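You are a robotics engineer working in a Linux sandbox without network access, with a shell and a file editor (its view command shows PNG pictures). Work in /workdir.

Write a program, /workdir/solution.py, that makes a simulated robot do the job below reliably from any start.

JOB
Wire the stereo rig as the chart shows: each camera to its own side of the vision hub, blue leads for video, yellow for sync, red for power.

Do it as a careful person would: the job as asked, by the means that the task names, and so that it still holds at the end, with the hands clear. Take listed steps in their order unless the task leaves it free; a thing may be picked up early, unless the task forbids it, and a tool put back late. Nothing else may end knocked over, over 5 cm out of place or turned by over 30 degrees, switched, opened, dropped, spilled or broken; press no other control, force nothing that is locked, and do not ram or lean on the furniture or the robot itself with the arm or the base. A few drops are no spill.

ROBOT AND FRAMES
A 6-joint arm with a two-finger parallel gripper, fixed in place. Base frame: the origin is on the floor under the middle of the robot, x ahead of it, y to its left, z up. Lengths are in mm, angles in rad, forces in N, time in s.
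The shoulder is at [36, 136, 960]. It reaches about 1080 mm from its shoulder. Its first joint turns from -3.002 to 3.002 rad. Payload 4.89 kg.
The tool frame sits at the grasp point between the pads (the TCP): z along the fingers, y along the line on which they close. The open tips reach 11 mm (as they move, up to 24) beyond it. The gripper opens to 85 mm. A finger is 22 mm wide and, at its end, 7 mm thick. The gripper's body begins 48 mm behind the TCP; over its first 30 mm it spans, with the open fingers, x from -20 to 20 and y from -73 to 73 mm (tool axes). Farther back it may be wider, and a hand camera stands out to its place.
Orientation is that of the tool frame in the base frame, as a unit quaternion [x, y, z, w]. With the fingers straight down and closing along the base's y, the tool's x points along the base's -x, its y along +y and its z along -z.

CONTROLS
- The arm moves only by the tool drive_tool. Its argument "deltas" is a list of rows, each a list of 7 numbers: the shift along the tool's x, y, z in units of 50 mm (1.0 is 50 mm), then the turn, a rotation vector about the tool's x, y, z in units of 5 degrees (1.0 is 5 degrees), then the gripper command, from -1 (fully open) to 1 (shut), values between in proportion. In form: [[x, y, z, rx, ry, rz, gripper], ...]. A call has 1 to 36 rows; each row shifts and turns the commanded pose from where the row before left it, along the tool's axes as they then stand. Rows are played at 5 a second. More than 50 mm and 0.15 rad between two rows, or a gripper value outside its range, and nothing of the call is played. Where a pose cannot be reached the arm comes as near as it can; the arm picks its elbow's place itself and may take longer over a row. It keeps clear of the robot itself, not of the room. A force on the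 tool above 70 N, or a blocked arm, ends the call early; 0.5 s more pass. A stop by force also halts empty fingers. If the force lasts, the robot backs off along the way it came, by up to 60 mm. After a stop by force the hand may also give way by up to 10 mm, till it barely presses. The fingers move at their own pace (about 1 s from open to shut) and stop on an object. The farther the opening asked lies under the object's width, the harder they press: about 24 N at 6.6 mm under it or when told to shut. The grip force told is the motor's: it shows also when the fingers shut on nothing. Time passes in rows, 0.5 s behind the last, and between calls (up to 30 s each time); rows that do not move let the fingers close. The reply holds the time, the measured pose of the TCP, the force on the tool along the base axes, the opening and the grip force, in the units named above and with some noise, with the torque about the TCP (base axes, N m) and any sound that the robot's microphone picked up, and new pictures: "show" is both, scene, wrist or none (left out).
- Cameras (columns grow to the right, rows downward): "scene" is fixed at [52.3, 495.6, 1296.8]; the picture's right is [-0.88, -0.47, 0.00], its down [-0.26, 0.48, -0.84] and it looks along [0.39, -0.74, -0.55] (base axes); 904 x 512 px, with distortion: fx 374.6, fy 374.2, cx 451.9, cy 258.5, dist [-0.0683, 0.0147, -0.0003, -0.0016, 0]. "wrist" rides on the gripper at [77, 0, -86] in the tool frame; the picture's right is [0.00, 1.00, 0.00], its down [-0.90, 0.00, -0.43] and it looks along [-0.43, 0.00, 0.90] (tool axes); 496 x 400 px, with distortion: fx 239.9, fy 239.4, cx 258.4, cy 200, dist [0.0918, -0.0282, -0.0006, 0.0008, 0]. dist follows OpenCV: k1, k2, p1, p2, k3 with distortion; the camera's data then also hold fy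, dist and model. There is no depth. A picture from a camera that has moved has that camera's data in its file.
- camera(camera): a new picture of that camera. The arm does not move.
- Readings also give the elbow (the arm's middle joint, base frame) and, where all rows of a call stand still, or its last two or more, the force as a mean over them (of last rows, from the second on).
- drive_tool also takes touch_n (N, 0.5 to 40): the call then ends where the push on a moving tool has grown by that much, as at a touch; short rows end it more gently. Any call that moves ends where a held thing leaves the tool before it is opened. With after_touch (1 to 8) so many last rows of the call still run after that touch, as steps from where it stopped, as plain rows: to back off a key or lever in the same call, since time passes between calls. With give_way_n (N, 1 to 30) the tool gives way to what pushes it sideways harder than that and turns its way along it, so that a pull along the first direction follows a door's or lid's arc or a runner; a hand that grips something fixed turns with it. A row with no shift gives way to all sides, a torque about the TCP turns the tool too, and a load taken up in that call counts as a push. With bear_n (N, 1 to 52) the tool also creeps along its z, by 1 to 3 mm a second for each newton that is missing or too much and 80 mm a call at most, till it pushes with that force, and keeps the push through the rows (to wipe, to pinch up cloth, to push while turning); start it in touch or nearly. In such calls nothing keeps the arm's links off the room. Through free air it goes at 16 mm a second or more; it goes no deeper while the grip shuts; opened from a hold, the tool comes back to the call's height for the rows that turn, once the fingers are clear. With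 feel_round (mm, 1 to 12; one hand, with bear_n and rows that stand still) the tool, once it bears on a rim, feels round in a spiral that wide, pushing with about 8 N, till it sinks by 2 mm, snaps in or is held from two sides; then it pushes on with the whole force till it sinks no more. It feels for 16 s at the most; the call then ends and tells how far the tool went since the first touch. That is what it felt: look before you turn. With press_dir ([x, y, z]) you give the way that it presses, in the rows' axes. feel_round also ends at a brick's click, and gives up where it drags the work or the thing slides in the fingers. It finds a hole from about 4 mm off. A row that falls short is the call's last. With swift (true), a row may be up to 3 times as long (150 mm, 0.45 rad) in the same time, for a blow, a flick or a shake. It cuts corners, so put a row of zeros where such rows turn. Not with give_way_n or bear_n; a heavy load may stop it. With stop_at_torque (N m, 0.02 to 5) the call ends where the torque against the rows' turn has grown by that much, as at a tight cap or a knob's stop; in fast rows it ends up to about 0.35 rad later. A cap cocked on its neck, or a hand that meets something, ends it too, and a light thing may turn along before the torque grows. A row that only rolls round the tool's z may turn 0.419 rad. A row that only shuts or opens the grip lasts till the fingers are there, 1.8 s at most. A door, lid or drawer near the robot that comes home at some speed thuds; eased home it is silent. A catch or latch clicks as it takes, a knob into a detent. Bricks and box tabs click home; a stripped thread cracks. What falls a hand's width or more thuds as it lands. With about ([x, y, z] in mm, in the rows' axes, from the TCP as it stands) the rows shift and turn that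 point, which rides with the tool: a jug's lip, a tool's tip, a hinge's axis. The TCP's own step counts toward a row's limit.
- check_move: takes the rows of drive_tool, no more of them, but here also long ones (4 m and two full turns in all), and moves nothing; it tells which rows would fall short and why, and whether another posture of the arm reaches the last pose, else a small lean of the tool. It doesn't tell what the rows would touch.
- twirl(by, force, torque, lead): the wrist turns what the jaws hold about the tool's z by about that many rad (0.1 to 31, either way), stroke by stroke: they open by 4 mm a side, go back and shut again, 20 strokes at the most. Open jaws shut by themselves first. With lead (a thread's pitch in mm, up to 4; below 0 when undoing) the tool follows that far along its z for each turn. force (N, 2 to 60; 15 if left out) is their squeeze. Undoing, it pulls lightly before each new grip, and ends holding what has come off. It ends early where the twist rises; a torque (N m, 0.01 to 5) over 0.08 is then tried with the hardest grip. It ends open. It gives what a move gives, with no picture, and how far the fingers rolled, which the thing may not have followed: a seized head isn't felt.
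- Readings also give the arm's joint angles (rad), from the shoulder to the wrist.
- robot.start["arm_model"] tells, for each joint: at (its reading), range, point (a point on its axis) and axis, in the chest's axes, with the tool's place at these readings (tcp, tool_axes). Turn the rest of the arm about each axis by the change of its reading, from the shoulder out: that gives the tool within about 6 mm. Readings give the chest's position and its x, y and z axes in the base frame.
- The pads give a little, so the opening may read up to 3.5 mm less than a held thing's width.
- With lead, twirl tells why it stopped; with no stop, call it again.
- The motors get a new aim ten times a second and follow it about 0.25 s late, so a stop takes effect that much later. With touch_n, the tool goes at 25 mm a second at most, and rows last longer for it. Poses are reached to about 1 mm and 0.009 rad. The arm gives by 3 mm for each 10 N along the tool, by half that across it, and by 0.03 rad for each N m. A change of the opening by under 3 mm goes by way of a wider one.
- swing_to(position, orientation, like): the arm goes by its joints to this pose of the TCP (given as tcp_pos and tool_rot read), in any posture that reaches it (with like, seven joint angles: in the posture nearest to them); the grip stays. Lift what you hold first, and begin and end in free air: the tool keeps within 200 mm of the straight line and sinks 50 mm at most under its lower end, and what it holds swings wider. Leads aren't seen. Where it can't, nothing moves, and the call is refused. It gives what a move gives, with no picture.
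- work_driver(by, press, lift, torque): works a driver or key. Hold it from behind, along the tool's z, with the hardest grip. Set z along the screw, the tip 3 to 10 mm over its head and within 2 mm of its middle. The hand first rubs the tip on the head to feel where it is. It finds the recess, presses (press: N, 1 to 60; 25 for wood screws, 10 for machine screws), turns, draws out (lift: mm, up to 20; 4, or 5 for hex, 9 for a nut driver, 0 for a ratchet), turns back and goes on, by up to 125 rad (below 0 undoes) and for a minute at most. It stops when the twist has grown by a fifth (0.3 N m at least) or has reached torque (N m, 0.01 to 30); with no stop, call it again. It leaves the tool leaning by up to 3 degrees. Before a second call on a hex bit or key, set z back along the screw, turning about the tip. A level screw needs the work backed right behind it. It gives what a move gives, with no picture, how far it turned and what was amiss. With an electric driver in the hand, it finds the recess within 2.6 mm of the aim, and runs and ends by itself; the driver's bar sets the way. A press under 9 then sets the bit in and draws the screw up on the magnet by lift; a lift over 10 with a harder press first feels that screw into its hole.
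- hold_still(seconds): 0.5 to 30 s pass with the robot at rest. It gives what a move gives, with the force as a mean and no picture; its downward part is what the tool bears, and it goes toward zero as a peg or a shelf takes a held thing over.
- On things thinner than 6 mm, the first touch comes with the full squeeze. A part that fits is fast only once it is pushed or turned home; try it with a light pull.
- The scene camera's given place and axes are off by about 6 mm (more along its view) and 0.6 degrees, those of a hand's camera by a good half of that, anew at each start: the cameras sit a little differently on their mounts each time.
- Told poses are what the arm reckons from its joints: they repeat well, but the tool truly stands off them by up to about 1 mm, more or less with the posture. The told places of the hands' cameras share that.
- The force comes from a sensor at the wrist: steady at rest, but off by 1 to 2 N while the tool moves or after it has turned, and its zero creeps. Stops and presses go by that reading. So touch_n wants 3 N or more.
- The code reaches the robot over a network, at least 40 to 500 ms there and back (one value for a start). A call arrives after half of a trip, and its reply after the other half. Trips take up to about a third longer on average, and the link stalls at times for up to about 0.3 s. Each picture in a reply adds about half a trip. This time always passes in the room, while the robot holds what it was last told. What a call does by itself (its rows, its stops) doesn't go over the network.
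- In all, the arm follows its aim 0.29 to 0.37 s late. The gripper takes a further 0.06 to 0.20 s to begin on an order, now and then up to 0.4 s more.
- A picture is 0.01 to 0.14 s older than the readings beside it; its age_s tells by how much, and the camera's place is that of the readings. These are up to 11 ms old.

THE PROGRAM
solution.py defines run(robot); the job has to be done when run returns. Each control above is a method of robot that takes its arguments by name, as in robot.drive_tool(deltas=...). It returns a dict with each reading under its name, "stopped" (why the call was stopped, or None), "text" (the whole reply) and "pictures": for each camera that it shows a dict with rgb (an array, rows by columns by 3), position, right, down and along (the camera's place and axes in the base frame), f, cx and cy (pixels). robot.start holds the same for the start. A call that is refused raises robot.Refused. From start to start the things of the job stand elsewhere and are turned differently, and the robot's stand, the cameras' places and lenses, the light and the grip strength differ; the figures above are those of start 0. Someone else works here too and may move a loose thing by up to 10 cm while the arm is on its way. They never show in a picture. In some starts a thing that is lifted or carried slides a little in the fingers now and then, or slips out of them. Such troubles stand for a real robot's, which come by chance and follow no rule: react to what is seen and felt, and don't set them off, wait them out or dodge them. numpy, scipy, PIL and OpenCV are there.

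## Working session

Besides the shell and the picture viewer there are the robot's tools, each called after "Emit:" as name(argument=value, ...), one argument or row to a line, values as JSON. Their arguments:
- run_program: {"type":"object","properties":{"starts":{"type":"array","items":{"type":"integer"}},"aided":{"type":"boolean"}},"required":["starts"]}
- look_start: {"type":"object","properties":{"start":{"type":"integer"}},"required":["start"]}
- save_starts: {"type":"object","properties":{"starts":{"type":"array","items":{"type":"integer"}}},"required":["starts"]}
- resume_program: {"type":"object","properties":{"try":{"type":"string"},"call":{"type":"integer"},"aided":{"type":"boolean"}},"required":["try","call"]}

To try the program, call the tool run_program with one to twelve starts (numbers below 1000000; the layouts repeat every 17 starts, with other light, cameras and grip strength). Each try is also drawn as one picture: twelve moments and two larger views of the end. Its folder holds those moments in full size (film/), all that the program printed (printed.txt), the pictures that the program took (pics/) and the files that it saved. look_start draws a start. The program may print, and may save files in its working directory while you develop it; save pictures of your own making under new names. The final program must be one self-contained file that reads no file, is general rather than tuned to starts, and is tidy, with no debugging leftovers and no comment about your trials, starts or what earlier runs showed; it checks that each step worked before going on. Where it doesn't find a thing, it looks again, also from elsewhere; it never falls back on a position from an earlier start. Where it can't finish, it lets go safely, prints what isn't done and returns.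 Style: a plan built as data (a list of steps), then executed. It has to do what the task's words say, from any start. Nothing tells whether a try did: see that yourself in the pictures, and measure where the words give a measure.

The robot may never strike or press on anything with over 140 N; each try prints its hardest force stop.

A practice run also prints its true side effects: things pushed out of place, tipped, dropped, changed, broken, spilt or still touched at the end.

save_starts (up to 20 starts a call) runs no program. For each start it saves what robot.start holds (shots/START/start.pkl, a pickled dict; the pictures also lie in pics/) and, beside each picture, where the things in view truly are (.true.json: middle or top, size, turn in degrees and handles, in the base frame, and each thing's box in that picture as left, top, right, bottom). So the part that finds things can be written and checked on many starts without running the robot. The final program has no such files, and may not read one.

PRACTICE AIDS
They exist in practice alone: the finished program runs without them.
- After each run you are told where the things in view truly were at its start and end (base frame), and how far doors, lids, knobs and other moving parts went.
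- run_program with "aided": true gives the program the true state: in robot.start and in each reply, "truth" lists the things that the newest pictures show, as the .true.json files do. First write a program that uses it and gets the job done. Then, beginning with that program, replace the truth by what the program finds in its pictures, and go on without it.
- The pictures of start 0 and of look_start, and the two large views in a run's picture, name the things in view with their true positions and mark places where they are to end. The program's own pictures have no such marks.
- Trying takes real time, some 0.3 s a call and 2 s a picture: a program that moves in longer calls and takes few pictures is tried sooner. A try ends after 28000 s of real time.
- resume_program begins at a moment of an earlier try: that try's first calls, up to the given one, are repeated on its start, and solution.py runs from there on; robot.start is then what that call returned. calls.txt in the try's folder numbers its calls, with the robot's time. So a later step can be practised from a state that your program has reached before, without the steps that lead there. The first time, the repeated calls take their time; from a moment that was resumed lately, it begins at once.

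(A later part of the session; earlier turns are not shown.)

```bash
cd /workdir && cat src/b_shapes.py src/c_view.py
```

```text
def arc_lengths(course):
    return np.r_[0, np.cumsum(length(np.diff(course, axis=0)))]


def prism(outline, half_width):
    """Corners of a (y, z) outline drawn out along x."""
    return np.array([(x, y, z) for y, z in outline for x in (-half_width, half_width)], float)


def finger_tip(gap):
    """How far the finger tips reach beyond the TCP at this opening."""
    return np.sqrt(57.5 ** 2 - (gap / 2 - 5.7) ** 2) - 33.4


def gripper_parts(gap):
    """The gripper as convex parts in the tool frame."""
    h, tip = gap / 2, finger_tip(gap)
    knuckle = (60 + 0.1 * gap, -63 - 0.28 * gap)
    finger = [
        prism([(h, tip), (h + 7.5, tip), (h + 8.5, tip - 38), (h, tip - 38)], 11.0),
        prism([(h + 8, tip - 16), (h + 15, tip - 26), (h + 16, tip - 50), (h + 1, tip - 50)], 11.0),
        prism([(h + 8, tip - 38), (h + 30, tip - 45), (h + 30, tip - 57), (h + 8, tip - 51)], 12.0),
        prism([(h + 30, tip - 46), (knuckle[0] + 4, knuckle[1] + 3), (knuckle[0] - 8, knuckle[1] - 7),
               (h + 20, tip - 55)], 12.0),
        prism([(h + 2, tip - 39), (h + 14, tip - 40), (20, -80), (7, -78)], 19.5),
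    ]
    return finger + [part * [1, -1, 1] for part in finger]


def hand_points(gap, between=(0.2, 0.4, 0.6, 0.8)):
    """Points all over the outside of the hand, its camera and the wrist, in the tool frame."""
    parts = gripper_parts(gap) + [
        prism([(-45, -72), (45, -72), (45, -200), (-45, -200)], 42.0),
        prism([(-22, -76), (22, -76), (22, -122), (-22, -122)], 24.0) + [85, 0, 0],
    ]
    points = []
    for corners in parts:
        first, second = np.triu_indices(len(corners), 1)
        points += [corners] + [corners[first] * (1 - t) + corners[second] * t for t in between]
    return np.vstack(points)


def plug_parts(colour):
    """Body and boot as convex parts. The origin is the middle of the body's front, x is along the pin."""
    angles = np.linspace(0, 2 * np.pi, 20, endpoint=False)

    def ring(x, radius):
        return np.c_[np.full(len(angles), x), radius * np.cos(angles), radius * np.sin(angles)]

    if colour == "blue":            # a block with bevelled edges
        half = np.array([BODY, WIDTH[colour] - 0.2, 2 * RADIUS + 0.3]) / 2
        body = np.vstack([CUBE * (half - 1.1 * (1 - axis)) for axis in np.eye(3)]) - [BODY / 2, 0, 0]
    else:
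        body = np.vstack([ring(0, RADIUS - 0.07), ring(-BODY, RADIUS - 0.07)])
    return [body, np.vstack([ring(-BODY, 4.6), ring(-BODY - BOOT - 2, 2.5)])]


CUBE = prism([(-1, -1), (-1, 1), (1, -1), (1, 1)], 1)
PLUG_PARTS = {colour: plug_parts(colour) for colour in COLOURS}


@dataclass(eq=False)
class Box:
    """The hub or a camera. Its origin is the middle of its row of sockets; x points into it."""
    name: str
    origin: np.ndarray
    yaw: float

    @property
    def axes(self):
        return frame(self.yaw)

    @property
    def layout(self):
        return BOXES[self.name][3]

    def at(self, offset):
        return self.origin + offset * heading(self.yaw + np.pi / 2)

    def bounds(self):
        half, depth, height, _ = BOXES[self.name]
        return np.array([0, -half, -SOCKET_HEIGHT]), np.array([depth, half, height - SOCKET_HEIGHT])

    def corners(self):
        low, high = self.bounds()
        return self.origin + ((low + high) / 2 + CUBE * (high - low) / 2) @ self.axes.T

    def distance(self, points):
        """Signed distance to the housing and to the screwed-down tabs at its ends."""
        local = (points - self.origin) @ self.axes
        low, high = self.bounds()
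        tabs = low + [5, -22, 0], np.array([high[0] - 5, high[1] + 22, low[2] + 5])
        beyond = [np.maximum(start - local, local - stop) for start, stop in ((low, high), tabs)]
        return np.minimum(*(length(np.maximum(by, 0)) + np.minimum(by.max(axis=-1), 0) for by in beyond))


@dataclass(eq=False)
class Socket:
    box: Box
    side: str
    colour: str
    offset: float
    filled: bool = False

    @property
    def mouth(self):
        return self.box.at(self.offset)

    def seated_plug(self):
        return Plug(self.colour, self.mouth, self.box.axes, self)

    def __str__(self):
        owner = f"hub's {self.side}" if self.box.name == "hub" else f"{self.box.name}'s"
        return f"the {owner} {self.colour} socket"


@dataclass(eq=False)
class Plug:
    colour: str
    front: np.ndarray
    axes: np.ndarray
    socket: Socket = None

    @property
    def yaw(self):
        return bearing(self.axes[:, 0])

    @property
    def pitch(self):
        return float(np.arcsin(self.axes[2, 0]))

    def behind(self, distance):
        return self.front - distance * self.axes[:, 0]

    @property
    def middle(self):
        return self.behind(BODY / 2)

    @property
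    def tail(self):
        return self.behind(BODY + BOOT)

    def parts(self):
        return [self.front + part @ self.axes.T for part in PLUG_PARTS[self.colour]]

    def footprint(self):
        body = [(x, y, 0) for x in np.arange(-BODY, 1, 2) for y in np.linspace(-RADIUS, RADIUS, 9)]
        pin = [(x, y, 0) for x in np.arange(2, PIN[self.colour] + 1, 2) for y in (-3, 0, 3)]
        return self.front + np.array(body + pin) @ self.axes.T

    def moved(self, change):
        """Shifted and turned about its middle, in its own axes."""
        axes = self.axes @ turn(change[3:])
        return Plug(self.colour, self.middle + self.axes @ change[:3] + axes[:, 0] * BODY / 2, axes, self.socket)

    def seen_from(self, origin, axes):
        return Plug(self.colour, (self.front - origin) @ axes, axes.T @ self.axes)

    def carried_by(self, origin, axes):
        return Plug(self.colour, origin + axes @ self.front, axes @ self.axes)


# ---------------------------------------------------------------- pictures

class View:
    """A picture with its camera, and how much each pixel looks blue, yellow or red."""

    def __init__(self, picture, mount=np.zeros(6)):
        self.told = (np.array(picture["position"], float),
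                     np.array([picture["right"], picture["down"], picture["along"]], float).T)
        self.remount(mount)
        self.focal = np.array([picture["f"], picture.get("fy", picture["f"])])
        self.centre = np.array([picture["cx"], picture["cy"]])
        self.dist = np.array(picture.get("dist", np.zeros(5)), float)
        self.rgb = np.asarray(picture["rgb"], np.float32)
        self.size = np.array(self.rgb.shape[1::-1])
        self.hidden = np.zeros(self.rgb.shape[:2], np.float32)
        red, green, blue = self.rgb.transpose(2, 0, 1)
        self.chroma = {"blue": blue - red, "yellow": green - blue, "red": red - green}
        brightness = self.rgb.max(axis=2) + 15
        halfway = {"blue": 0.19, "yellow": 0.30, "red": 0.31}
        self.soft = {colour: np.clip(0.5 + (self.chroma[colour] / brightness - halfway[colour]) / 0.22, 0, 1)
                     for colour in COLOURS}

    def remount(self, mount):
        """Correct the told camera pose by a shift and a turn in the camera's own axes."""
        self.position = self.told[0] + self.told[1] @ mount[:3]
        self.axes = self.told[1] @ turn(mount[3:])

    def project(self, points):
        local = (points - self.position) @ self.axes
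        depth = np.maximum(local[..., 2], 1e-3)
        x, y = local[..., 0] / depth, local[..., 1] / depth
        shrink = 1 / np.maximum(1, np.hypot(x, y) / 1.8)     # the lens model folds back far outside the picture
        x, y = x * shrink, y * shrink
        r2 = x * x + y * y
        k1, k2, p1, p2, k3 = self.dist
        radial = 1 + r2 * (k1 + r2 * (k2 + r2 * k3))
        return np.stack([x * radial + 2 * p1 * x * y + p2 * (r2 + 2 * x * x),
                         y * radial + p1 * (r2 + 2 * y * y) + 2 * p2 * x * y], -1) * self.focal + self.centre

    def on_level(self, pixels, height):
        """Where the rays of these pixels meet a level plane."""
        plain = (np.reshape(pixels, (-1, 1, 2)) - self.centre) / self.focal
        plain = cv2.undistortPoints(plain, np.eye(3), self.dist).reshape(-1, 2)
        rays = np.c_[plain, np.ones(len(plain))] @ self.axes.T
        return self.position + rays * (height - self.position[2]) / np.minimum(rays[:, 2:], -1e-3)

    def sampler(self, points):
        """A function that reads an image at a 2-D array of points."""
        pixels = self.project(points).astype(np.float32)
        return lambda image, outside=0.0: cv2.remap(image, pixels, None, cv2.INTER_LINEAR, borderValue=outside)

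    def outline(self, parts, margin):
        """Mask of convex parts, grown by so many pixels."""
        mask = np.zeros(self.hidden.shape, np.uint8)
        for part in parts:
            hull = cv2.convexHull(np.round(self.project(part)).astype(np.int32))
            cv2.fillConvexPoly(mask, hull, 1)
            if margin:
                cv2.polylines(mask, [hull], True, 1, 2 * margin)
        return mask.astype(np.float32)

    def hide(self, parts, margin):
        self.hidden = np.maximum(self.hidden, self.outline(parts, margin))


def match_box(view, name, height, near, reach, yaws):
    """The box's pose that best explains a row of coloured squares, and a score up to 1."""
    layout = BOXES[name][3]
    offsets = np.array([offset for _, _, offset in layout], float)
    yellow = cv2.morphologyEx((view.soft["yellow"] > 0.5).astype(np.uint8), cv2.MORPH_OPEN, np.ones((3, 3)))
    blobs = cv2.connectedComponentsWithStats(yellow)[3][1:]
    anchors = view.on_level(blobs, height) if len(blobs) else np.zeros((0, 3))
    poses = [(anchor - offset * heading(yaw + np.pi / 2), yaw)
             for anchor in anchors[length(anchors[:, :2] - near[:2]) < reach]
             for _, colour, offset in layout if colour == "yellow" for yaw in yaws(anchor)]
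    if not poses:
        return None, 0.0
    origins = np.array([origin for origin, _ in poses])[:, None]
    lefts = np.array([heading(yaw + np.pi / 2) for _, yaw in poses])[:, None]

    def mean_at(image, offset, spots):
        spots = np.array(spots, float)
        return view.sampler(origins + lefts * (offset + spots[:, :1]) + UP * spots[:, 1:])(image).mean(axis=1)

    inside = [(y, z) for y in (-10, 0, 10) for z in (-10, 0, 10) if y or z]
    outside = [(y, z) for y in (-8, 8) for z in (-22, 22)]
    scores = np.array([mean_at(view.soft[colour], offset, inside) - mean_at(view.soft[colour], offset, outside)
                       for (_, colour, _), offset in zip(layout, offsets)])
    scores = 0.7 * scores.mean(axis=0) + 0.3 * scores.min(axis=0)
    best = int(np.argmax(scores))
    return Box(name, *poses[best]), float(scores[best])


def match_hub(view, height):
    """The hub, anywhere within reach and roughly facing the robot."""
    return match_box(view, "hub", height, np.zeros(3), 1120.0,
                     lambda anchor: bearing(anchor) + np.radians(np.arange(-45, 46, 1.5)))


def square_pixel(view, socket):
    """The pixel at the middle of a socket's coloured square, or None if that isn't seen whole."""
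    sight = socket.mouth - view.position
    if sight @ heading(socket.box.yaw) < 0.45 * length(sight):
        return None
    step = 0.5
    across, up = np.meshgrid(*[np.arange(-28, 28.1, step)] * 2)
    points = socket.mouth + across[..., None] * socket.box.axes[:, 1] + up[..., None] * UP
    read = view.sampler(points)
    labels, _ = ndimage.label(ndimage.binary_opening(read(view.soft[socket.colour]) > 0.4, iterations=3))
    central = labels[(np.abs(across) < SQUARE) & (np.abs(up) < SQUARE) & (labels > 0)]
    if not len(central):
        return None
    blob = labels == np.bincount(central).argmax()
    whole = ndimage.binary_fill_holes(blob)
    around = ndimage.binary_dilation(whole, iterations=5)
    chroma = read(view.chroma[socket.colour])
    weight = np.clip((chroma / np.median(chroma[blob]) - 0.25) / 0.5, 0, 1) * around
    weight[ndimage.binary_erosion(whole, iterations=6)] = 1
    rim = (np.abs(across) > 27) | (np.abs(up) > 27)
    area = weight.sum() * step ** 2 / (2 * SQUARE) ** 2
    if not 0.85 < area < 1.15 or (whole & rim).any() or read(view.hidden, 1.0)[around].max() > 0.5:
        return None
    return view.project(np.tensordot(weight, points, 2) / weight.sum())


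def adjust_rig(boxes, sightings):
    """Fit the boxes' poses and the hand camera's mounting to the squares seen. Gives (mounting, error)."""
    first = np.r_[np.zeros(6), boxes[0].origin[2], np.ravel([(*box.origin[:2], box.yaw) for box in boxes])]
    spread = np.r_[[3.0] * 3, [0.006] * 3, 20.0, [30.0, 30.0, 0.2] * len(boxes)]

    def misfit(values):
        for box, (x, y, yaw) in zip(boxes, values[7:].reshape(-1, 3)):
            box.origin, box.yaw = np.array([x, y, values[6]]), yaw
        errors = []
        for view, sockets, pixels in sightings:
            view.remount(values[:6])
            errors.append((view.project(np.array([socket.mouth for socket in sockets])) - pixels).ravel())
        return np.concatenate([0.4 * (values - first) / spread] + errors)

    values = least_squares(misfit, first, x_scale=spread, loss="soft_l1", f_scale=0.7).x
    return values[:6], float(np.median(np.abs(misfit(values)[len(first):])))
```

```bash
cd /workdir && cat src/d_map.py; cat dev/wrap.py dev/fault.py dev/l.sh dev/v.py dev/c.py dev/sv.py
```

```text
# ---------------------------------------------------------------- plugs and leads in the pictures

def outline_distance(view, parts, pixels):
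    """Signed distance, in pixels, to the outline of convex parts."""
    distances = []
    for part in parts:
        corners = view.project(part)
        hull = corners[cv2.convexHull(corners.astype(np.float32), returnPoints=False).ravel()]
        edges = np.roll(hull, -1, axis=0) - hull
        normals = np.c_[edges[:, 1], -edges[:, 0]] / np.maximum(length(edges), 1e-9)[:, None]
        distances.append((pixels @ normals.T - (hull * normals).sum(axis=1)).max(axis=1))
    return np.min(distances, axis=0)


def edge_evidence(plug, views, blur):
    """For each view, the pixels in plain sight along the body's outline, and how much they have its colour."""
    evidence, body = [], plug.parts()[:1]
    for view in views:
        corners = view.project(body[0])
        low = np.maximum(corners.min(axis=0) - 8, 0).astype(int)
        high = np.minimum(corners.max(axis=0) + 9, view.size).astype(int)
        if (high <= low).any():
            continue
        pixels = np.mgrid[low[0]:high[0], low[1]:high[1]].reshape(2, -1).T
        keep = np.abs(outline_distance(view, body, pixels)) < 1.5 + 3 * blur
        pixels = pixels[keep & (view.hidden[pixels[:, 1], pixels[:, 0]] < 0.5)]
        own = view.soft[plug.colour][pixels[:, 1], pixels[:, 0]]
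        others = sum(view.soft[colour][pixels[:, 1], pixels[:, 0]] for colour in COLOURS) - own
        evidence.append((view, pixels[others < 0.3], own[others < 0.3]))
    return evidence if sum(len(own) for _, _, own in evidence) >= 40 else []


def lacking_colour(plug, evidence, blur):
    """For each pixel of the evidence, how much more of the plug's colour it ought to have."""
    parts = plug.parts()
    return np.concatenate([0.5 - 0.5 * np.tanh(outline_distance(view, parts, pixels) / blur) - own
                           for view, pixels, own in evidence])


def fit_plug(plug, views, spread, rounds=(1.6, 0.6)):
    """Fit a plug's outline to the pictures. Gives the plug and the share of its outline that is off.

    spread tells how far it may shift and turn along its own axes; a zero holds that value fixed.
    """
    spread = np.array(spread, float)
    free, change = spread > 0, np.zeros(6)

    def misfit(values, evidence, blur):
        change[free] = values
        return np.r_[values / spread[free], lacking_colour(plug.moved(change), evidence, blur)]

    for blur in rounds:
        evidence = edge_evidence(plug.moved(change), views, blur)
        if not evidence:
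            return plug, 1.0
        change[free] = least_squares(misfit, change[free], x_scale=spread[free], loss="soft_l1", f_scale=0.5,
                                     max_nfev=20, ftol=1e-4, args=(evidence, blur)).x
    evidence = edge_evidence(plug.moved(change), views, rounds[-1])
    if not evidence:
        return plug, 1.0
    lack = lacking_colour(plug.moved(change), evidence, rounds[-1])
    return plug.moved(change), float(np.mean(lack > 0.7) + 0.4 * np.mean(lack < -0.7))


def spot_plugs(view, colour, level, zone):
    """Rough poses of the plugs that lie on the bench in this picture, with scores up to 1."""
    own = view.soft[colour] * (1 - view.hidden)
    thickness = cv2.distanceTransform((own > 0.5).astype(np.uint8), cv2.DIST_L2, 5)
    rows, columns = np.nonzero((thickness > 2.5) & (thickness >= ndimage.maximum_filter(thickness, 3) - 0.5))
    if not len(rows):
        return []
    spots = view.on_level(np.c_[columns, rows], level + RADIUS)
    scale = (spots - view.position) @ view.axes[:, 2] / view.focal[0]
    spots = spots[(thickness[rows, columns] * scale > 5.5) & zone(spots)]
    spots = spots[np.unique(np.round(spots / 1.5), axis=0, return_index=True)[1]][:4000]
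    if not len(spots):
        return []
    body = [(x, y, 0) for x in (-12, -6, 0, 6, 12) for y in (-5, 0, 5)]
    cord = [(x, 0, 0) for x in (-20, -23, -26, -29, -32)]
    around = [(x, y, 0) for x in (-10, 0, 10) for y in (-14, 14)] + [(-25, y, 0) for y in (-8, 8)]
    ahead = [(x, y, 0) for x in (23, 27) for y in (-3, 0, 3)]
    yaws = np.radians(np.arange(0, 360, 5))
    scores = np.array([sum(weight * view.sampler(spots[:, None] + np.array(samples) @ frame(yaw).T)(own).mean(axis=1)
                           for samples, weight in ((body, 0.7), (cord, 0.3), (around, -0.3), (ahead, -0.2)))
                       for yaw in yaws])
    found = []
    for index in np.argsort(-scores.max(axis=0)):
        score, yaw = scores[:, index].max(), yaws[scores[:, index].argmax()]
        taken = any((np.abs((spots[index] - plug.middle) @ plug.axes)[:2] < (28, 12)).all() for plug, _ in found)
        if score > 0.6 and not taken:
            found.append((Plug(colour, spots[index] + heading(yaw) * BODY / 2, frame(yaw)), score))
    return found[:7]


def plug_in_socket(view, socket):
    """The plug that the picture shows in this socket, home or standing out of it, or None."""
    square = socket.mouth + (CUBE * [0, SQUARE, SQUARE]) @ socket.box.axes.T
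    view.hide([square], 1)
    fits = [fit_plug(socket.seated_plug().moved([-out, 0, 0, 0, 0, 0]), [view], [4, 1, 0, 0, 0, 0])
            for out in (0, 5, 10)]
    plug, off = min(fits, key=lambda fit: fit[1])
    out, aside, _ = (socket.mouth - plug.front) @ plug.axes
    if off > 0.15 or abs(aside) > 3.0 or not -2.5 < out < PIN[plug.colour]:
        return None
    return socket.seated_plug().moved([-max(out, 0), 0, 0, 0, 0, 0])


def lies_on_side(plug, view):
    """Whether a video plug shows the narrow side of its flat pin. The steel is colder in colour than the bench."""
    across, ahead = np.meshgrid(np.arange(-12, 12.1, 0.5), np.arange(5, 11.1, 1.0))
    points = plug.front + np.dstack([ahead, across, np.full(ahead.shape, 4.0)]) @ plug.axes.T
    red, _, blue = view.sampler(points)(view.rgb).mean(axis=0).T
    warmth = (red - blue) / (red + blue + 10)
    steel, bench = np.median(warmth[20:29]), np.median(np.r_[warmth[:6], warmth[-6:]])
    return bench - steel > 0.04 and 0.5 * np.clip((bench - warmth[6:-6]) / (bench - steel), 0, 1).sum() < 10


@dataclass(eq=False)
class Lead:
    """Two plugs, loose or seated, and the cable's course from the first to the second."""
    colour: str
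    ends: list
    course: np.ndarray
    side: str = None

    @property
    def link(self):
        return self.side, self.colour

    @property
    def loose(self):
        return [plug for plug in self.ends if not plug.socket]

    def mate(self, plug):
        return max(self.ends, key=lambda end: length(end.middle - plug.middle))

    def course_from(self, plug):
        return self.course if self.mate(plug) is self.ends[1] else self.course[::-1]


class Rig:
    """The three boxes with their sockets, and the bench in front of them."""

    def __init__(self, boxes):
        self.boxes = boxes
        self.hub = boxes[0]
        self.sockets = [Socket(box, *entry) for box in boxes for entry in box.layout]

    @property
    def level(self):
        return self.hub.origin[2] - SOCKET_HEIGHT

    def local(self, points):
        """(into the boxes, to the left, above the bench) from the hub's middle."""
        return (points - self.hub.origin) @ self.hub.axes + SOCKET_HEIGHT * UP

    def place(self, local):
        return self.hub.origin + (np.asarray(local, float) - SOCKET_HEIGHT * UP) @ self.hub.axes.T

    def in_front(self, points):
        local = self.local(points)
        return (local[..., 0] > -430) & (local[..., 0] < np.where(np.abs(local[..., 1]) < 310, 55, 150)) \
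            & (np.abs(local[..., 1]) < 660)

    def pair(self, link):
        """The hub's socket and the camera's socket that one lead joins."""
        return [socket for socket in self.sockets if (socket.side, socket.colour) == link]

    def linked(self, link):
        return all(socket.filled for socket in self.pair(link))

    def outside_loop(self, link, points):
        """Roughly how far points lie outside the half ellipse that this lead forms when both its ends are in."""
        first, second = (self.local(socket.mouth)[1] for socket in self.pair(link))
        half = abs(first - second) / 2
        depth = np.sqrt(max(2 * (CABLE / np.pi) ** 2 - half ** 2, 0)) + 6
        local = self.local(points)
        out, along = np.maximum(-local[..., 0] - BODY - BOOT, 1), local[..., 1] - (first + second) / 2
        return np.hypot(out, along) * (1 - 1 / np.hypot(out / depth, along / half))

    def seated(self):
        return [socket.seated_plug() for socket in self.sockets if socket.filled]

    def mask(self, view):
        """Hide the boxes and the seated plugs, whose colours are not those of loose leads."""
        view.hide([box.corners() for box in self.boxes], 0)
        view.hide([plug.parts()[0] for plug in self.seated()], 2)
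        return view

    def clearance(self, points):
        """The distance from each point to the nearest box or seated plug."""
        distances = [box.distance(points) for box in self.boxes]
        for plug in self.seated():
            local = (points - plug.front) @ plug.axes
            local[..., 0] -= np.clip(local[..., 0], -BODY - BOOT - 10, 0)
            distances.append(length(local) - RADIUS)
        return np.min(distances, axis=0)


class Survey:
    """What lies on the bench, from a few pictures taken from above."""
    CELL = 2.0

    def __init__(self, rig, views):
        self.rig = rig
        ahead, left = np.meshgrid(np.arange(-430, 150, self.CELL), np.arange(-660, 660, self.CELL), indexing="ij")
        self.cells = rig.place(np.dstack([ahead, left, np.full(ahead.shape, 3.0)]))
        self.zone = rig.in_front(self.cells)
        self.slant = np.full(ahead.shape, np.inf)                # of the best look at each cell
        self.best = {colour: np.zeros(ahead.shape, np.float32) for colour in COLOURS}
        self.any = {colour: np.zeros(ahead.shape, np.float32) for colour in COLOURS}
        self.plugs, self.free = [], {}
        sighted = sorted((entry for view in views for entry in self.sight_plugs(view)), key=lambda entry: entry[0])
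        for _, plug in sighted:
            room = 4 - sum(other.colour == plug.colour for other in self.plugs + rig.seated())
            if room > 0 and not any(other.colour == plug.colour and length(other.middle - plug.middle) < 13
                                    for other in self.plugs):
                self.plugs.append(plug)
        for view in views:
            self.add(view)
        self.leads = [lead for colour in COLOURS for lead in self.trace(colour)]

    def sight_plugs(self, view):
        for colour in COLOURS:
            for rough, score in spot_plugs(view, colour, self.rig.level, self.rig.in_front):
                plug, off = fit_plug(rough, [view], [6, 6, 0, 0, 0, 0.3], rounds=(0.8,))
                covered = view.sampler(plug.parts()[0][None])(view.hidden, 1.0).mean()
                if off < 0.22 and covered < 0.4:
                    yield off + covered - 0.3 * score + length(plug.middle - view.position) / 3000, plug

    def add(self, view):
        """Enter the cables that a picture shows; the plugs' bodies are left out."""
        read = view.sampler(self.cells)
        seen = self.zone & (read(view.hidden, 1.0) < 0.5)
        sight = self.cells - view.position
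        slant = length(sight[..., :2]) / -sight[..., 2] - sight[..., 2] / 400
        better = seen & (slant <= self.slant)
        self.slant[better] = slant[better]
        for colour in COLOURS:
            bodies = view.outline([plug.parts()[0] for plug in self.plugs if plug.colour == colour], 2)
            self.any[colour] = np.maximum(self.any[colour], read(view.soft[colour]) * seen)
            self.best[colour][better] = read(view.soft[colour] * (1 - bodies))[better]

    def cell_of(self, point):
        index = np.round((self.rig.local(point)[..., :2] - (-430, -660)) / self.CELL).astype(int)
        return tuple(np.moveaxis(np.clip(index, 0, np.array(self.zone.shape) - 1), -1, 0))

    def trace(self, colour):
        """Pair up the plugs of one colour by following the cables between them."""
        ends = [plug for plug in self.plugs if plug.colour == colour]
        for side in SIDES:
            filled = [socket for socket in self.rig.pair((side, colour)) if socket.filled]
            if len(filled) == 1:
                ends.append(filled[0].seated_plug())
        if not ends:
            return []
        own = np.clip(self.any[colour] / 0.5, 0, 1)
        covered = np.isinf(self.slant) | ndimage.binary_dilation(
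            sum(self.any[other] for other in COLOURS if other != colour) > 0.3)
        toll = 1 + (1 - own) * np.where(covered, 2.0, 12.0)
        near = own > 0.5
        for end in ends:
            near[self.cell_of(end.tail)] = True
        near = ndimage.distance_transform_edt(~near) * self.CELL < 40
        node = np.full(near.shape, -1)
        node[near] = np.arange(near.sum())
        links = []
        for step in ((0, 1), (1, 0), (1, 1), (1, -1)):
            beside, toll_beside = (np.roll(grid, step, (0, 1)) for grid in (node, toll))
            both = near & (beside >= 0)
            both[[0, -1]] = both[:, [0, -1]] = False
            links.append(((toll + toll_beside)[both] * np.hypot(*step) * self.CELL / 2, node[both], beside[both]))
        weights, starts, stops = (np.concatenate(column) for column in zip(*links))
        tails = [node[self.cell_of(end.tail)] for end in ends]
        totals, previous = dijkstra(sparse.csr_matrix((weights, (starts, stops)), shape=(near.sum(),) * 2),
                                    directed=False, indices=tails, return_predecessors=True)
        points, options = self.cells[near], {}

        def way_to(i, last):
            nodes = [last]
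            while nodes[-1] != tails[i]:
                nodes.append(previous[i, nodes[-1]])
            return points[nodes], ndimage.gaussian_filter1d(points[nodes], 2.0, axis=0, mode="nearest")

        for i in range(len(ends)):
            for j in range(i):
                if np.isinf(totals[i, tails[j]]) or (ends[i].socket and ends[j].socket):
                    continue
                steps, course = way_to(i, tails[j])
                gaps = totals[i, tails[j]] - arc_lengths(steps)[-1]
                doubt = gaps + 4 * max(0.0, abs(arc_lengths(course)[-1] - CABLE) - 25)
                if ends[i].socket:          # a lead that is in on one side cannot end far over on the other
                    towards = np.sign(self.rig.local(ends[i].front)[1])
                    doubt += 4 * max(0.0, -towards * self.rig.local(ends[j].middle)[1] - 70)
                if doubt < 700:
                    options[i, j] = 700 - doubt, Lead(colour, [ends[j], ends[i]], course)
        choices = [[pair] for pair in options] + [[a, b] for a in options for b in options if len({*a, *b}) == 4]
        chosen = max(choices, key=lambda pairs: sum(options[pair][0] for pair in pairs), default=[])
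        leads = [options[pair][1] for pair in chosen]
        # where a plug's mate isn't seen, the cable is taken to go straight on from where it is lost from sight
        for i in sorted(set(range(len(ends))).difference(*chosen), reverse=True):
            followed = np.where((own[near] > 0.5) & (totals[i] < 1.15 * CABLE), totals[i], 0)
            if followed.max() > 0.3 * CABLE and len(leads) < sum(not self.rig.linked((side, colour)) for side in SIDES):
                course = way_to(i, followed.argmax())[1]
                yaw = bearing(course[0] - course[:8][-1])
                unseen = np.arange(CABLE - arc_lengths(course)[-1], 0, -self.CELL)
                course = np.vstack([course[0] + unseen[:, None] * heading(yaw), course])
                guess = Plug(colour, course[0] + (BODY + BOOT) * heading(yaw), frame(yaw))
                leads.append(Lead(colour, [guess, ends[i]], course))
        return leads

    def clutter(self, near, reach, but=None):
        """Points that cables and plugs take up around a place, and which of them are on cables of which colour."""
        row, column = self.cell_of(near)
        span = int(reach / self.CELL)
        window = np.s_[max(row - span, 0):row + span + 1, max(column - span, 0):column + span + 1]
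        groups = {colour: self.cells[window][self.best[colour][window] > 0.45] for colour in COLOURS}
        groups["plugs"] = np.vstack([np.zeros((0, 3))] + [
            plug.footprint() for plug in self.plugs
            if plug is not but and length(plug.middle - near) < reach + 30])
        return groups

    def free_around(self, lead):
        """For each cell, the distance to anything that is not part of this lead."""
        if lead not in self.free:
            own = np.zeros(self.zone.shape, bool)
            own[self.cell_of(np.vstack([lead.course] + [plug.footprint() for plug in lead.ends]))] = True
            own = ndimage.binary_dilation(own, iterations=4)
            taken = np.any([(self.best[colour] > 0.45) & ~(own & (colour == lead.colour)) for colour in COLOURS], 0)
            for plug in self.plugs:
                if plug.colour != lead.colour or all(length(plug.middle - end.middle) > 10 for end in lead.ends):
                    taken[self.cell_of(plug.footprint())] = True
            self.free[lead] = ndimage.distance_transform_edt(~taken) * self.CELL
        return self.free[lead]


def bench_edge(rig, views):
    """Where the bench top ends towards the robot, in the rig's frame."""
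    ahead, left = np.meshgrid(np.arange(-60.0, -430, -2), np.arange(-400.0, 400, 8), indexing="ij")
    points = rig.place(np.dstack([ahead, left, 0 * ahead]))
    bare = np.zeros(ahead.shape, bool)
    for view in views:
        read = view.sampler(points)
        seen, warmth = read(view.hidden, 1.0) < 0.5, read(view.chroma["yellow"])
        bare |= seen & (warmth > 0.5 * np.median(warmth[:40][seen[:40]]))
    ends = np.nonzero(bare.mean(axis=1) < 0.3)[0]
    return float(ahead[ends[0] if len(ends) else -1, 0])




# ---- development logging
import pickle, time, traceback
_L=[]; _EV=[]; _CALLS=[]; _W=[]
def _log(*a):
    _L.append(f"[{len(_CALLS)} {_W[0].arm.reading['t'] if _W else 0:.0f}s] "+' '.join(str(x) for x in a))
def _pl(w,p): return f"{p.colour[0]}{w.rig.local(p.middle).round().astype(int).tolist()}@{np.degrees(wrap(p.yaw-w.rig.hub.yaw)):.0f}"
def _wrap(cls,name,before=None,after=None,failed=None):
    f=getattr(cls,name)
    def g(s,*a,**k):
        if before: before(s,*a,**k)
        try: r=f(s,*a,**k)
        except Trouble as t:
            if failed: failed(s,*a,**k)
            if not getattr(t,'seen',0): t.seen=1; _log('  TROUBLE',name,t,'gap',s.arm.reading['finger_gap'])
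            raise
        if after: after(s,r,*a,**k)
        return r
    setattr(cls,name,g)
_fit=fit_plug
def fit_plug(plug,views,spread,*a,**k):
    r=_fit(plug,views,spread,*a,**k)
    if len(views)==2 and _W and spread[2]: _log('  fit2',((r[0].middle-plug.middle)@plug.axes).round(1),'pitch %.1f yaw %.1f off %.2f'%(np.degrees(r[0].axes[2,0]),np.degrees(wrap(r[0].yaw-plug.yaw)),r[1]))
    return r
_look=Arm.look
def _lk(s,*a,**k):
    v=_look(s,*a,**k); v.call=len(_CALLS)-1; return v
Arm.look=_lk
def _stock(w,r):
    sv=w.planner.survey
    _EV.append(('survey',len(_CALLS),[v.call for v in w.views],[s.filled for s in w.rig.sockets]))
    n=12-sum(s.filled for s in w.rig.sockets)
    if len(sv.plugs)!=n or len(sv.leads)!=sum(not w.rig.linked(l) for l in LINKS) or any(p not in sv.plugs for l in sv.leads for p in l.loose): _log('  survey views',len(w.views),'plugs',len(sv.plugs),'of',n,'leads',[(l.side,l.colour) for l in sv.leads])
_wrap(Wirer,'take_stock',after=_stock)
_wrap(Wirer,'measure_sockets',after=lambda w,r:(_log('rig',w.rig.hub.origin.round(1),w.arm.mount.round(3)),_EV.append(('rig',w.arm.mount,[(b.name,b.origin,b.yaw) for b in w.rig.boxes]))))
def _mv(w,m):
    if m.socket: return 'PLUG %.1f %s -> %s tilt %.0f gap %.0f mate %s'%(m.cost,_pl(w,m.plug),m.socket,np.degrees(np.arccos(-m.grasp.axes[2,2])),m.grasp.gap,_pl(w,m.lead.mate(m.plug)))
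    return 'SHIFT %.1f %s %s at %s by %s lean %.0f %s'%(m.cost,m.lead.side,'boot' if m.plug else 'cable',w.rig.local(m.spot)[:2].round(),(m.shift@w.rig.hub.axes)[:2].round(),np.degrees(np.arccos(min(1,-m.grasp.axes[2,2]))),' '.join(_pl(w,p) for p in m.lead.ends))
_wrap(Wirer,'connect',before=lambda w,s,c:_log(_mv(w,w.moves[s,c])))
_wrap(Wirer,'put_down',before=lambda w,*a:_log('  PUT DOWN'))
_wrap(Wirer,'roll_over',before=lambda w,*a:_log('  ROLL'))
_wrap(Wirer,'press_in',before=lambda w,p,s:_log('  PRESS',s))
_wrap(Wirer,'plugs_in',after=lambda w,r,b:_log('  seen',b.name,[p and round(float(length(p.front-s.mouth)),1) for s,p in r.items()]))
_wrap(Wirer,'pick',after=lambda w,r,*a:_EV.append(('pick',len(_CALLS)-1,r.colour,r.front,r.axes)))
_I=[0]
def _ins(w,h,s):
    o=''
    for k,kw,rd in _CALLS[_I[0]+1:]:
        p=h.carried_by(np.array(rd['tcp_pos']),Rotation.from_quat(rd['tool_rot']).as_matrix())
        o+=f" {'FEEL' if 'feel_round' in kw else ''}{((p.front-s.mouth)@s.box.axes).round(1).tolist()}{'!' if rd['stopped'] else ''}F{np.array(rd['contact_force'])@s.box.axes[:,0]:.0f}{rd.get('heard','')}"
    _log('  insert',o[-400:])
_wrap(Wirer,'enter',before=lambda w,*a:_I.__setitem__(0,len(_CALLS)),failed=_ins)
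_wrap(Wirer,'push_home',after=lambda w,r,h,s:_ins(w,h,s),failed=_ins)
for _n in ('let_go','inspect','next_link','take','find_rig','stand_clear'): _wrap(Wirer,_n)
_init=Wirer.__init__
def _in(s,r): _init(s,r); _W.append(s)
Wirer.__init__=_in
class _Robot:
    def __init__(s,r): s.r=r; s.start=r.start; s.Refused=r.Refused
    def __getattr__(s,n):
        def f(**k):
            r=getattr(s.r,n)(**k); _CALLS.append((n,k,r))
            if r.get('heard') and r['heard']!='snap': _log('  heard',r['heard'])
            if r['stopped'] and 'as was asked' not in r['stopped'] and 'it sank' not in r['stopped']: _log('  stop',r['stopped'][:130])
            return r
        return f
_run=run
def run(robot):
    t=time.process_time()
    try: _run(_Robot(robot))
    except Exception: _log(traceback.format_exc()); print(traceback.format_exc()[-600:])
    _log('cpu',round(time.process_time()-t),'filled',sum(s.filled for s in _W[0].rig.sockets))
    open('log.txt','w').write('\n'.join(_L)+'\n'); pickle.dump((robot.start,_CALLS,_EV),open('log.pkl','wb'))

# ---- development: let the held thing fall at some carries, to try the recovery
_N=[0]; _drive=Arm.drive; _RNG=np.random.default_rng(1)
def _dr(s,rows,**o):
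    if s.gap==0 and len(rows)>6 and not o:
        _N[0]+=1
        if _N[0]%3==2:
            k=int(_RNG.integers(2,len(rows))); _drive(s,rows[:k]); s.gap=30; _drive(s,[np.zeros(6)]); s.gap=0; _drive(s,[np.zeros(6)]); _log('  INJECT',k,len(rows))
            return 'the held thing left the tool'
    return _drive(s,rows,**o)
Arm.drive=_dr
#!/bin/bash
# brief log: only moves and what is unusual
grep -v -e 'survey views [356]' -e 'fit2' -e '  held False' $1/log.txt | awk '!/  insert / || /FEEL/ || !/snap/' | sed -e "s/the //g; s/ socket//; s/, /,/g; s/ tilt 12 gap 2[78]//" | cut -c1-${2:-170}
# verify runs: truth (aided only; the list is cut at 16 things, so the right red plugs come from their last sighting)
__name__='x'; exec(open('/workdir/dev/sv.py').read())
for r in sorted(sys.argv[1:],key=lambda r:int(r.split('start')[1])):
    w,C,S=load(r); F=frame(np.radians(5*round(np.degrees(w.rig.hub.yaw)/5))); hub=np.round(w.rig.hub.origin@F/10)*10; o=[]
    for s in w.rig.sockets:
        y=hub[1]+np.round(w.rig.local(s.mouth)[1]/5)*5; goal=F@np.array([hub[0]-{'yellow':12,'blue':12.5,'red':14}[s.colour],y,780])
        ds=[min([length(np.array(t['centre'])-goal) for t in things(c[2]) if t['name'].startswith(s.colour) and 'plug' in t['name']],default=999) for c in (C[::-1] if (s.side,s.colour)==('right','red') else C[:-7:-1])]
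        o.append(next((d for d in ds if d<20),np.nan))
    L=open(r+'/log.txt').read()
    print(r[5:],'unseen',np.isnan(o).sum(),'worst %.1f'%np.nanmax(o+[0]),'t %.0f'%C[-1][2]['t'],'Fmax %.0f'%max(length(np.array(c[2]['contact_force'])) for c in C),L.split()[-1],{k:L.count(k) for k in ('SHIFT','TROUBLE','FEEL','ROLL','PUT DOWN','PRESS','heard','  stop','Traceback') if k in L})
# python3 dev/c.py run from to [scale cols]: list calls and montage their pictures
exec(open('/workdir/dev/lib.py').read())
st,C,EV=pickle.load(open(sys.argv[1]+'/log.pkl','rb'))
e=[e for e in EV if e[0]=='rig'][0]; rig=Rig([Box(*b) for b in e[2]])
ims=[]
sel=[i for part in sys.argv[2].split(',') for i in (range(int(part.split('-')[0]),int(part.split('-')[-1])+1))]
for i in sel:
    if i>=len(C): break
    n,k,r=C[i]; R=Rotation.from_quat(r['tool_rot']).as_matrix()
    if len(sys.argv)<6: print(i,r['t'],len(k.get('deltas',[])),rig.local(np.array(r['tcp_pos'])).round(1).tolist(),'yaw %.0f'%np.degrees(wrap(bearing(R[:,1])-np.pi/2-rig.hub.yaw)),'F',(np.array(r['contact_force'])@rig.hub.axes).round(1).tolist(),'gap',r['finger_gap'],r.get('heard',''),(r['stopped'] or '')[:60])
    for p in r.get('pictures',{}).values():
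        im=np.ascontiguousarray(np.asarray(p['rgb'])[::-1,::-1,::-1]); cv2.putText(im,str(i),(4,20),0,.7,(255,255,255),2); ims.append(im)
if ims: mont(ims,int(sys.argv[4]) if len(sys.argv)>4 else 3,'/workdir/dev/o.png',float(sys.argv[3]) if len(sys.argv)>3 else 1)
# python3 dev/sv.py run [from-to survey numbers] [scale] [cols]: bench maps of a run
exec(open('/workdir/dev/lib.py').read())
def load(run):
    st,C,EV=pickle.load(open(run+'/log.pkl','rb'))
    e=[e for e in EV if e[0]=='rig'][0]
    class R: start=st
    w=Wirer(R); w.arm.mount=e[1]; w.rig=Rig([Box(*b) for b in e[2]])
    return w,C,[e for e in EV if e[0]=='survey']
def view_of(w,C,i):
    r=C[i][2]; v=View(r['pictures']['wrist'],w.arm.mount); pos=np.array(r['tcp_pos']); R=Rotation.from_quat(r['tool_rot']).as_matrix()
    v.hide([pos+p@R.T for p in gripper_parts(r['finger_gap'])],1); v.hidden[int(.91*v.size[1]):]=1; v.call=i; return v
def restore(w,C,e):
    for s,f in zip(w.rig.sockets,e[3]): s.filled=f
    w.views=[w.rig.mask(view_of(w,C,i)) for i in e[2]]; w.take_stock(); return w.planner.survey
if __name__=='__main__':
    w,C,S=load(sys.argv[1]); first={}
    for e in S: first.setdefault(e[2][0],e)
    S=list(first.values())
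    if len(sys.argv)>2: a,b=map(int,sys.argv[2].split('-')); S=[e for e in S if a<=e[1]<=b]
    sc=int(sys.argv[3]) if len(sys.argv)>3 else 1; ims=[]
    for e in S:
        sv=restore(w,C,e); im,px=draw(sv,w.views,sc); im=np.ascontiguousarray(im[45*sc:215*sc,40*sc:-40*sc]); cv2.putText(im,str(e[1]),(4,20),0,.7,(255,255,255),2); ims.append(im)
    mont(ims,int(sys.argv[4]) if len(sys.argv)>4 else 3,'/workdir/dev/o.png')
```

```bash
cd /workdir && ls runs/019_start33; dev/l.sh 019_start33 150 | grep -n -i -E "force|Setback|fault" | head -60
```

```text
calls.txt
film
film.png
log.pkl
log.txt
pics
printed.txt
solution.pygrep: 019_start33/log.txt: No such file or directory
```

```bash
cd /workdir && dev/l.sh runs/019_start33 150 | tail -75
```

```text
[127 328s]   survey views 2 plugs 7 of 8 leads [('right','blue'),('left','yellow'),('right','red'),('left','red')]
[130 337s] PLUG 1.8 r[-126,291,8]@-49 -> hub's left red mate r[-126,597,8]@45
[137 355s]   INJECT 10 13
[137 355s]   PUT DOWN
[139 359s]   TROUBLE connect arm did not arrive (held thing left tool) gap 16.1
[141 366s] SHIFT 1.3 left boot at [-75.  60.] by [ -0. -30.] lean 0 r[-161,357,8]@83 r[-56,41,8]@-42
[151 394s] PLUG -1.3 r[-56,11,8]@-47 -> hub's left red mate r[-161,336,8]@92
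[164 424s] PLUG -1.8 r[-159,296,8]@89 -> left camera's red mate r[-13,20,41]@0
[178 456s] PLUG 1.9 y[-207,76,8]@-95 -> hub's left yellow mate y[-179,414,8]@87
[185 474s]   INJECT 14 15
[185 474s]   PUT DOWN
[187 478s]   TROUBLE connect arm did not arrive (held thing left tool) gap 16.1
[189 483s] PLUG 3.2 y[-182,314,8]@88 -> left camera's yellow mate y[-41,39,8]@-38
[203 517s] SHIFT 6.1 right boot at [-199. -128.] by [-11. -28.] lean 0 b[-200,-101,8]@91 b[-198,-439,8]@-90
[213 543s] PLUG 2.6 b[-213,-121,8]@97 -> hub's right blue mate b[-199,-453,8]@-95
[226 575s] PLUG -1.1 b[-192,-356,8]@-98 -> right camera's blue mate b[-13,-90,41]@0
[233 590s]   INJECT 2 15
[233 590s]   PUT DOWN
[235 593s]   TROUBLE connect arm did not arrive (held thing left tool) gap 16.1
[237 600s] PLUG 0.7 b[-187,-356,8]@-108 -> right camera's blue mate b[-13,-90,41]@0
[250 632s] PLUG 2.7 r[-165,-254,8]@-103 -> right camera's red mate r[-157,80,8]@97
[263 662s] PLUG 1.2 r[-160,-3,8]@96 -> hub's right red mate r[-14,-270,41]@-0
[270 677s]   INJECT 3 15
[270 677s]   PUT DOWN
[272 680s]   TROUBLE connect arm did not arrive (held thing left tool) gap 16.1
[274 686s] SHIFT 0.1 right boot at [-151.  -34.] by [30. -0.] lean 0 r[-153,-8,8]@94 r[-14,-270,41]@-0
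[284 712s] PLUG 1.1 r[-125,-8,8]@82 -> hub's right red mate r[-14,-270,41]@-0
[297 743s] SHIFT 11.5 left cable at [-128.  140.] by [-0. 30.] lean 0 y[-30,14,8]@-43 y[-13,235,41]@0
[300 750s]   TROUBLE take a finger came down on something gap 18.4
[303 760s] SHIFT 12.5 left cable at [-108.  120.] by [-28.  11.] lean 0 y[-30,14,8]@-43 y[-13,235,41]@0
[306 767s]   TROUBLE take a finger came down on something gap 18.4
[309 777s] SHIFT 15.4 left cable at [-106.  120.] by [-28.  11.] lean 0 y[-32,15,8]@-41 y[-13,235,41]@0
[312 784s]   TROUBLE take a finger came down on something gap 18.0
[315 794s] SHIFT 14.8 left cable at [-126.  142.] by [-0. 30.] lean 0 y[-33,15,8]@-41 y[-13,235,41]@0
[318 802s]   TROUBLE take a finger came down on something gap 18.0
[321 813s] SHIFT 17.4 left cable at [-88. 102.] by [28. 11.] lean 0 y[-33,15,8]@-41 y[-13,235,41]@0
[323 819s]   TROUBLE connect seen from close by,lead cannot be pinched there gap 18.0
[323 819s] SHIFT 14.2 left cable at [-118.  190.] by [11. 28.] lean 0 y[-33,15,8]@-41 y[-13,235,41]@0
[333 842s] SHIFT 5.2 left cable at [-122.  198.] by [-0. 30.] lean 0 y[-50,24,8]@-58 y[-13,235,41]@0
[342 861s]   stop stopped in row 5: force on tool passed its limit at 82 N (readings are from after stop); commanded pose is now
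[342 862s]   TROUBLE next_link arm did not arrive (stopped in row 5: force on tool passed its limit at 82 N (readings are from after stop); commanded 
[343 862s]   stop stopped in row 4: force on tool passed its limit at 88 N (readings are from after stop); commanded pose is now
[343 865s]   TROUBLE next_link arm did not arrive (stopped in row 4: force on tool passed its limit at 88 N (readings are from after stop); commanded 
[344 865s]   stop stopped in row 3: force on tool passed its limit at 87 N (readings are from after stop); commanded pose is now
[344 867s]   TROUBLE next_link arm did not arrive (stopped in row 3: force on tool passed its limit at 87 N (readings are from after stop); commanded 
[345 867s]   stop stopped in row 3: force on tool passed its limit at 85 N (readings are from after stop); commanded pose is now
[345 868s]   TROUBLE next_link arm did not arrive (stopped in row 3: force on tool passed its limit at 85 N (readings are from after stop); commanded 
[346 868s]   heard pop,thud
[346 868s]   stop stopped in row 3: force on tool passed its limit at 73 N (readings are from after stop); commanded pose is now
[346 869s]   TROUBLE next_link arm did not arrive (stopped in row 3: force on tool passed its limit at 73 N (readings are from after stop); commanded 
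[347 869s]   heard thud,thud
[349 876s]   seen left camera [0.5,None,0.1]
[350 879s]   seen hub [0.8,None,0.5,0.3,0.8,0.5]
[351 882s]   seen right camera [0.0,0.7,0.2]
[353 888s]   survey views 2 plugs 0 of 2 leads []
[357 900s]   seen right camera [0.0,0.6,0.0]
[358 904s]   seen hub [0.4,None,0.4,0.2,0.8,0.4]
[359 907s]   seen left camera [0.7,None,0.1]
[359 907s]   TROUBLE next_link no lead was found that could be taken hold of gap 85.2
[361 913s]   survey views 2 plugs 0 of 2 leads []
[365 925s]   seen left camera [0.8,None,0.1]
[366 928s]   seen hub [0.8,None,0.7,0.3,1.0,0.6]
[367 932s]   seen right camera [0.0,0.7,0.2]
[367 932s]   TROUBLE next_link no lead was found that could be taken hold of gap 85.2
[369 938s]   survey views 2 plugs 0 of 2 leads []
[373 950s]   seen right camera [0.0,0.5,0.1]
[374 952s]   seen hub [0.6,None,0.4,0.2,0.8,0.4]
[375 956s]   seen left camera [0.7,None,0.3]
[375 956s]   TROUBLE next_link no lead was found that could be taken hold of gap 85.2
[377 961s]   survey views 2 plugs 0 of 2 leads []
[381 974s]   seen left camera [0.7,None,0.3]
[382 977s]   seen hub [0.8,None,0.7,0.4,0.9,0.6]
[383 980s]   seen right camera [0.1,0.8,0.2]
[383 980s]   TROUBLE next_link no lead was found that could be taken hold of gap 85.2
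[385 985s] cpu 70 filled 10
```

```bash
cd /workdir && python3 dev/c.py runs/019_start33 330-348 0.8 3
```

```text
330 837.3 3 [-112.4, 225.0, 121.9] yaw 36 F [0.0, 0.3, -0.6] gap 18.4  
331 839.2 6 [-141.3, 226.3, 266.1] yaw -0 F [-0.9, 1.0, -1.4] gap 85.2  
332 842.5 12 [-141.2, -224.2, 266.2] yaw -0 F [-0.5, 1.5, -1.0] gap 85.2  
333 846.7 15 [-70.6, 255.7, 119.7] yaw 45 F [0.5, -0.4, -0.1] gap 18.0  
334 848.5 4 [-126.5, 211.8, 43.6] yaw 38 F [-0.3, 0.2, 0.7] gap 18.0  
335 850.4 6 [-126.7, 211.8, 24.3] yaw 38 F [-0.0, -0.3, -0.2] gap 18.0  
336 851.8 1 [-126.7, 211.8, 24.2] yaw 38 F [0.4, -0.4, -0.8] gap 3.1  
337 853.3 4 [-127.2, 242.0, 44.5] yaw 38 F [0.2, -0.7, -1.4] gap 3.1  
338 854.7 1 [-127.1, 242.1, 28.4] yaw 38 F [-0.3, -0.3, 1.1] gap 3.1  
339 856.1 1 [-127.2, 242.1, 28.4] yaw 38 F [0.1, 0.4, 1.0] gap 18.0  
340 860.6 3 [-126.3, 241.6, 121.2] yaw 38 F [1.3, -0.2, -3.2] gap 18.4  
341 862.5 6 [-129.3, 233.1, 168.2] yaw 18 F [2.2, 0.7, -5.1] gap 55.2  stopped in row 5: the force on the tool passed its limit at 
342 864.7 4 [-124.0, 232.4, 184.2] yaw 9 F [14.5, 5.9, -22.1] gap 68.0  stopped in row 4: the force on the tool passed its limit at 
343 867.0 3 [-122.7, 232.3, 211.4] yaw 4 F [18.1, 7.4, -30.7] gap 70.3  stopped in row 3: the force on the tool passed its limit at 
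344 868.2 3 [-123.9, 232.0, 211.7] yaw 4 F [19.4, 7.3, -31.2] gap 68.8  stopped in row 3: the force on the tool passed its limit at 
345 869.4 3 [-130.7, 231.3, 232.2] yaw 2 F [-1.8, 1.4, 1.4] gap 74.0 pop, thud stopped in row 3: the force on the tool passed its limit at 
346 871.6 7 [-42.1, 232.6, 107.6] yaw 0 F [-1.3, 0.4, -0.9] gap 85.2 thud, thud 
347 873.8 6 [-42.2, 279.7, 111.4] yaw 0 F [-0.8, 1.2, -1.2] gap 85.2  
348 876.1 7 [-43.0, 189.7, 112.4] yaw 0 F [-0.6, 1.5, -0.8] gap 85.2  
```

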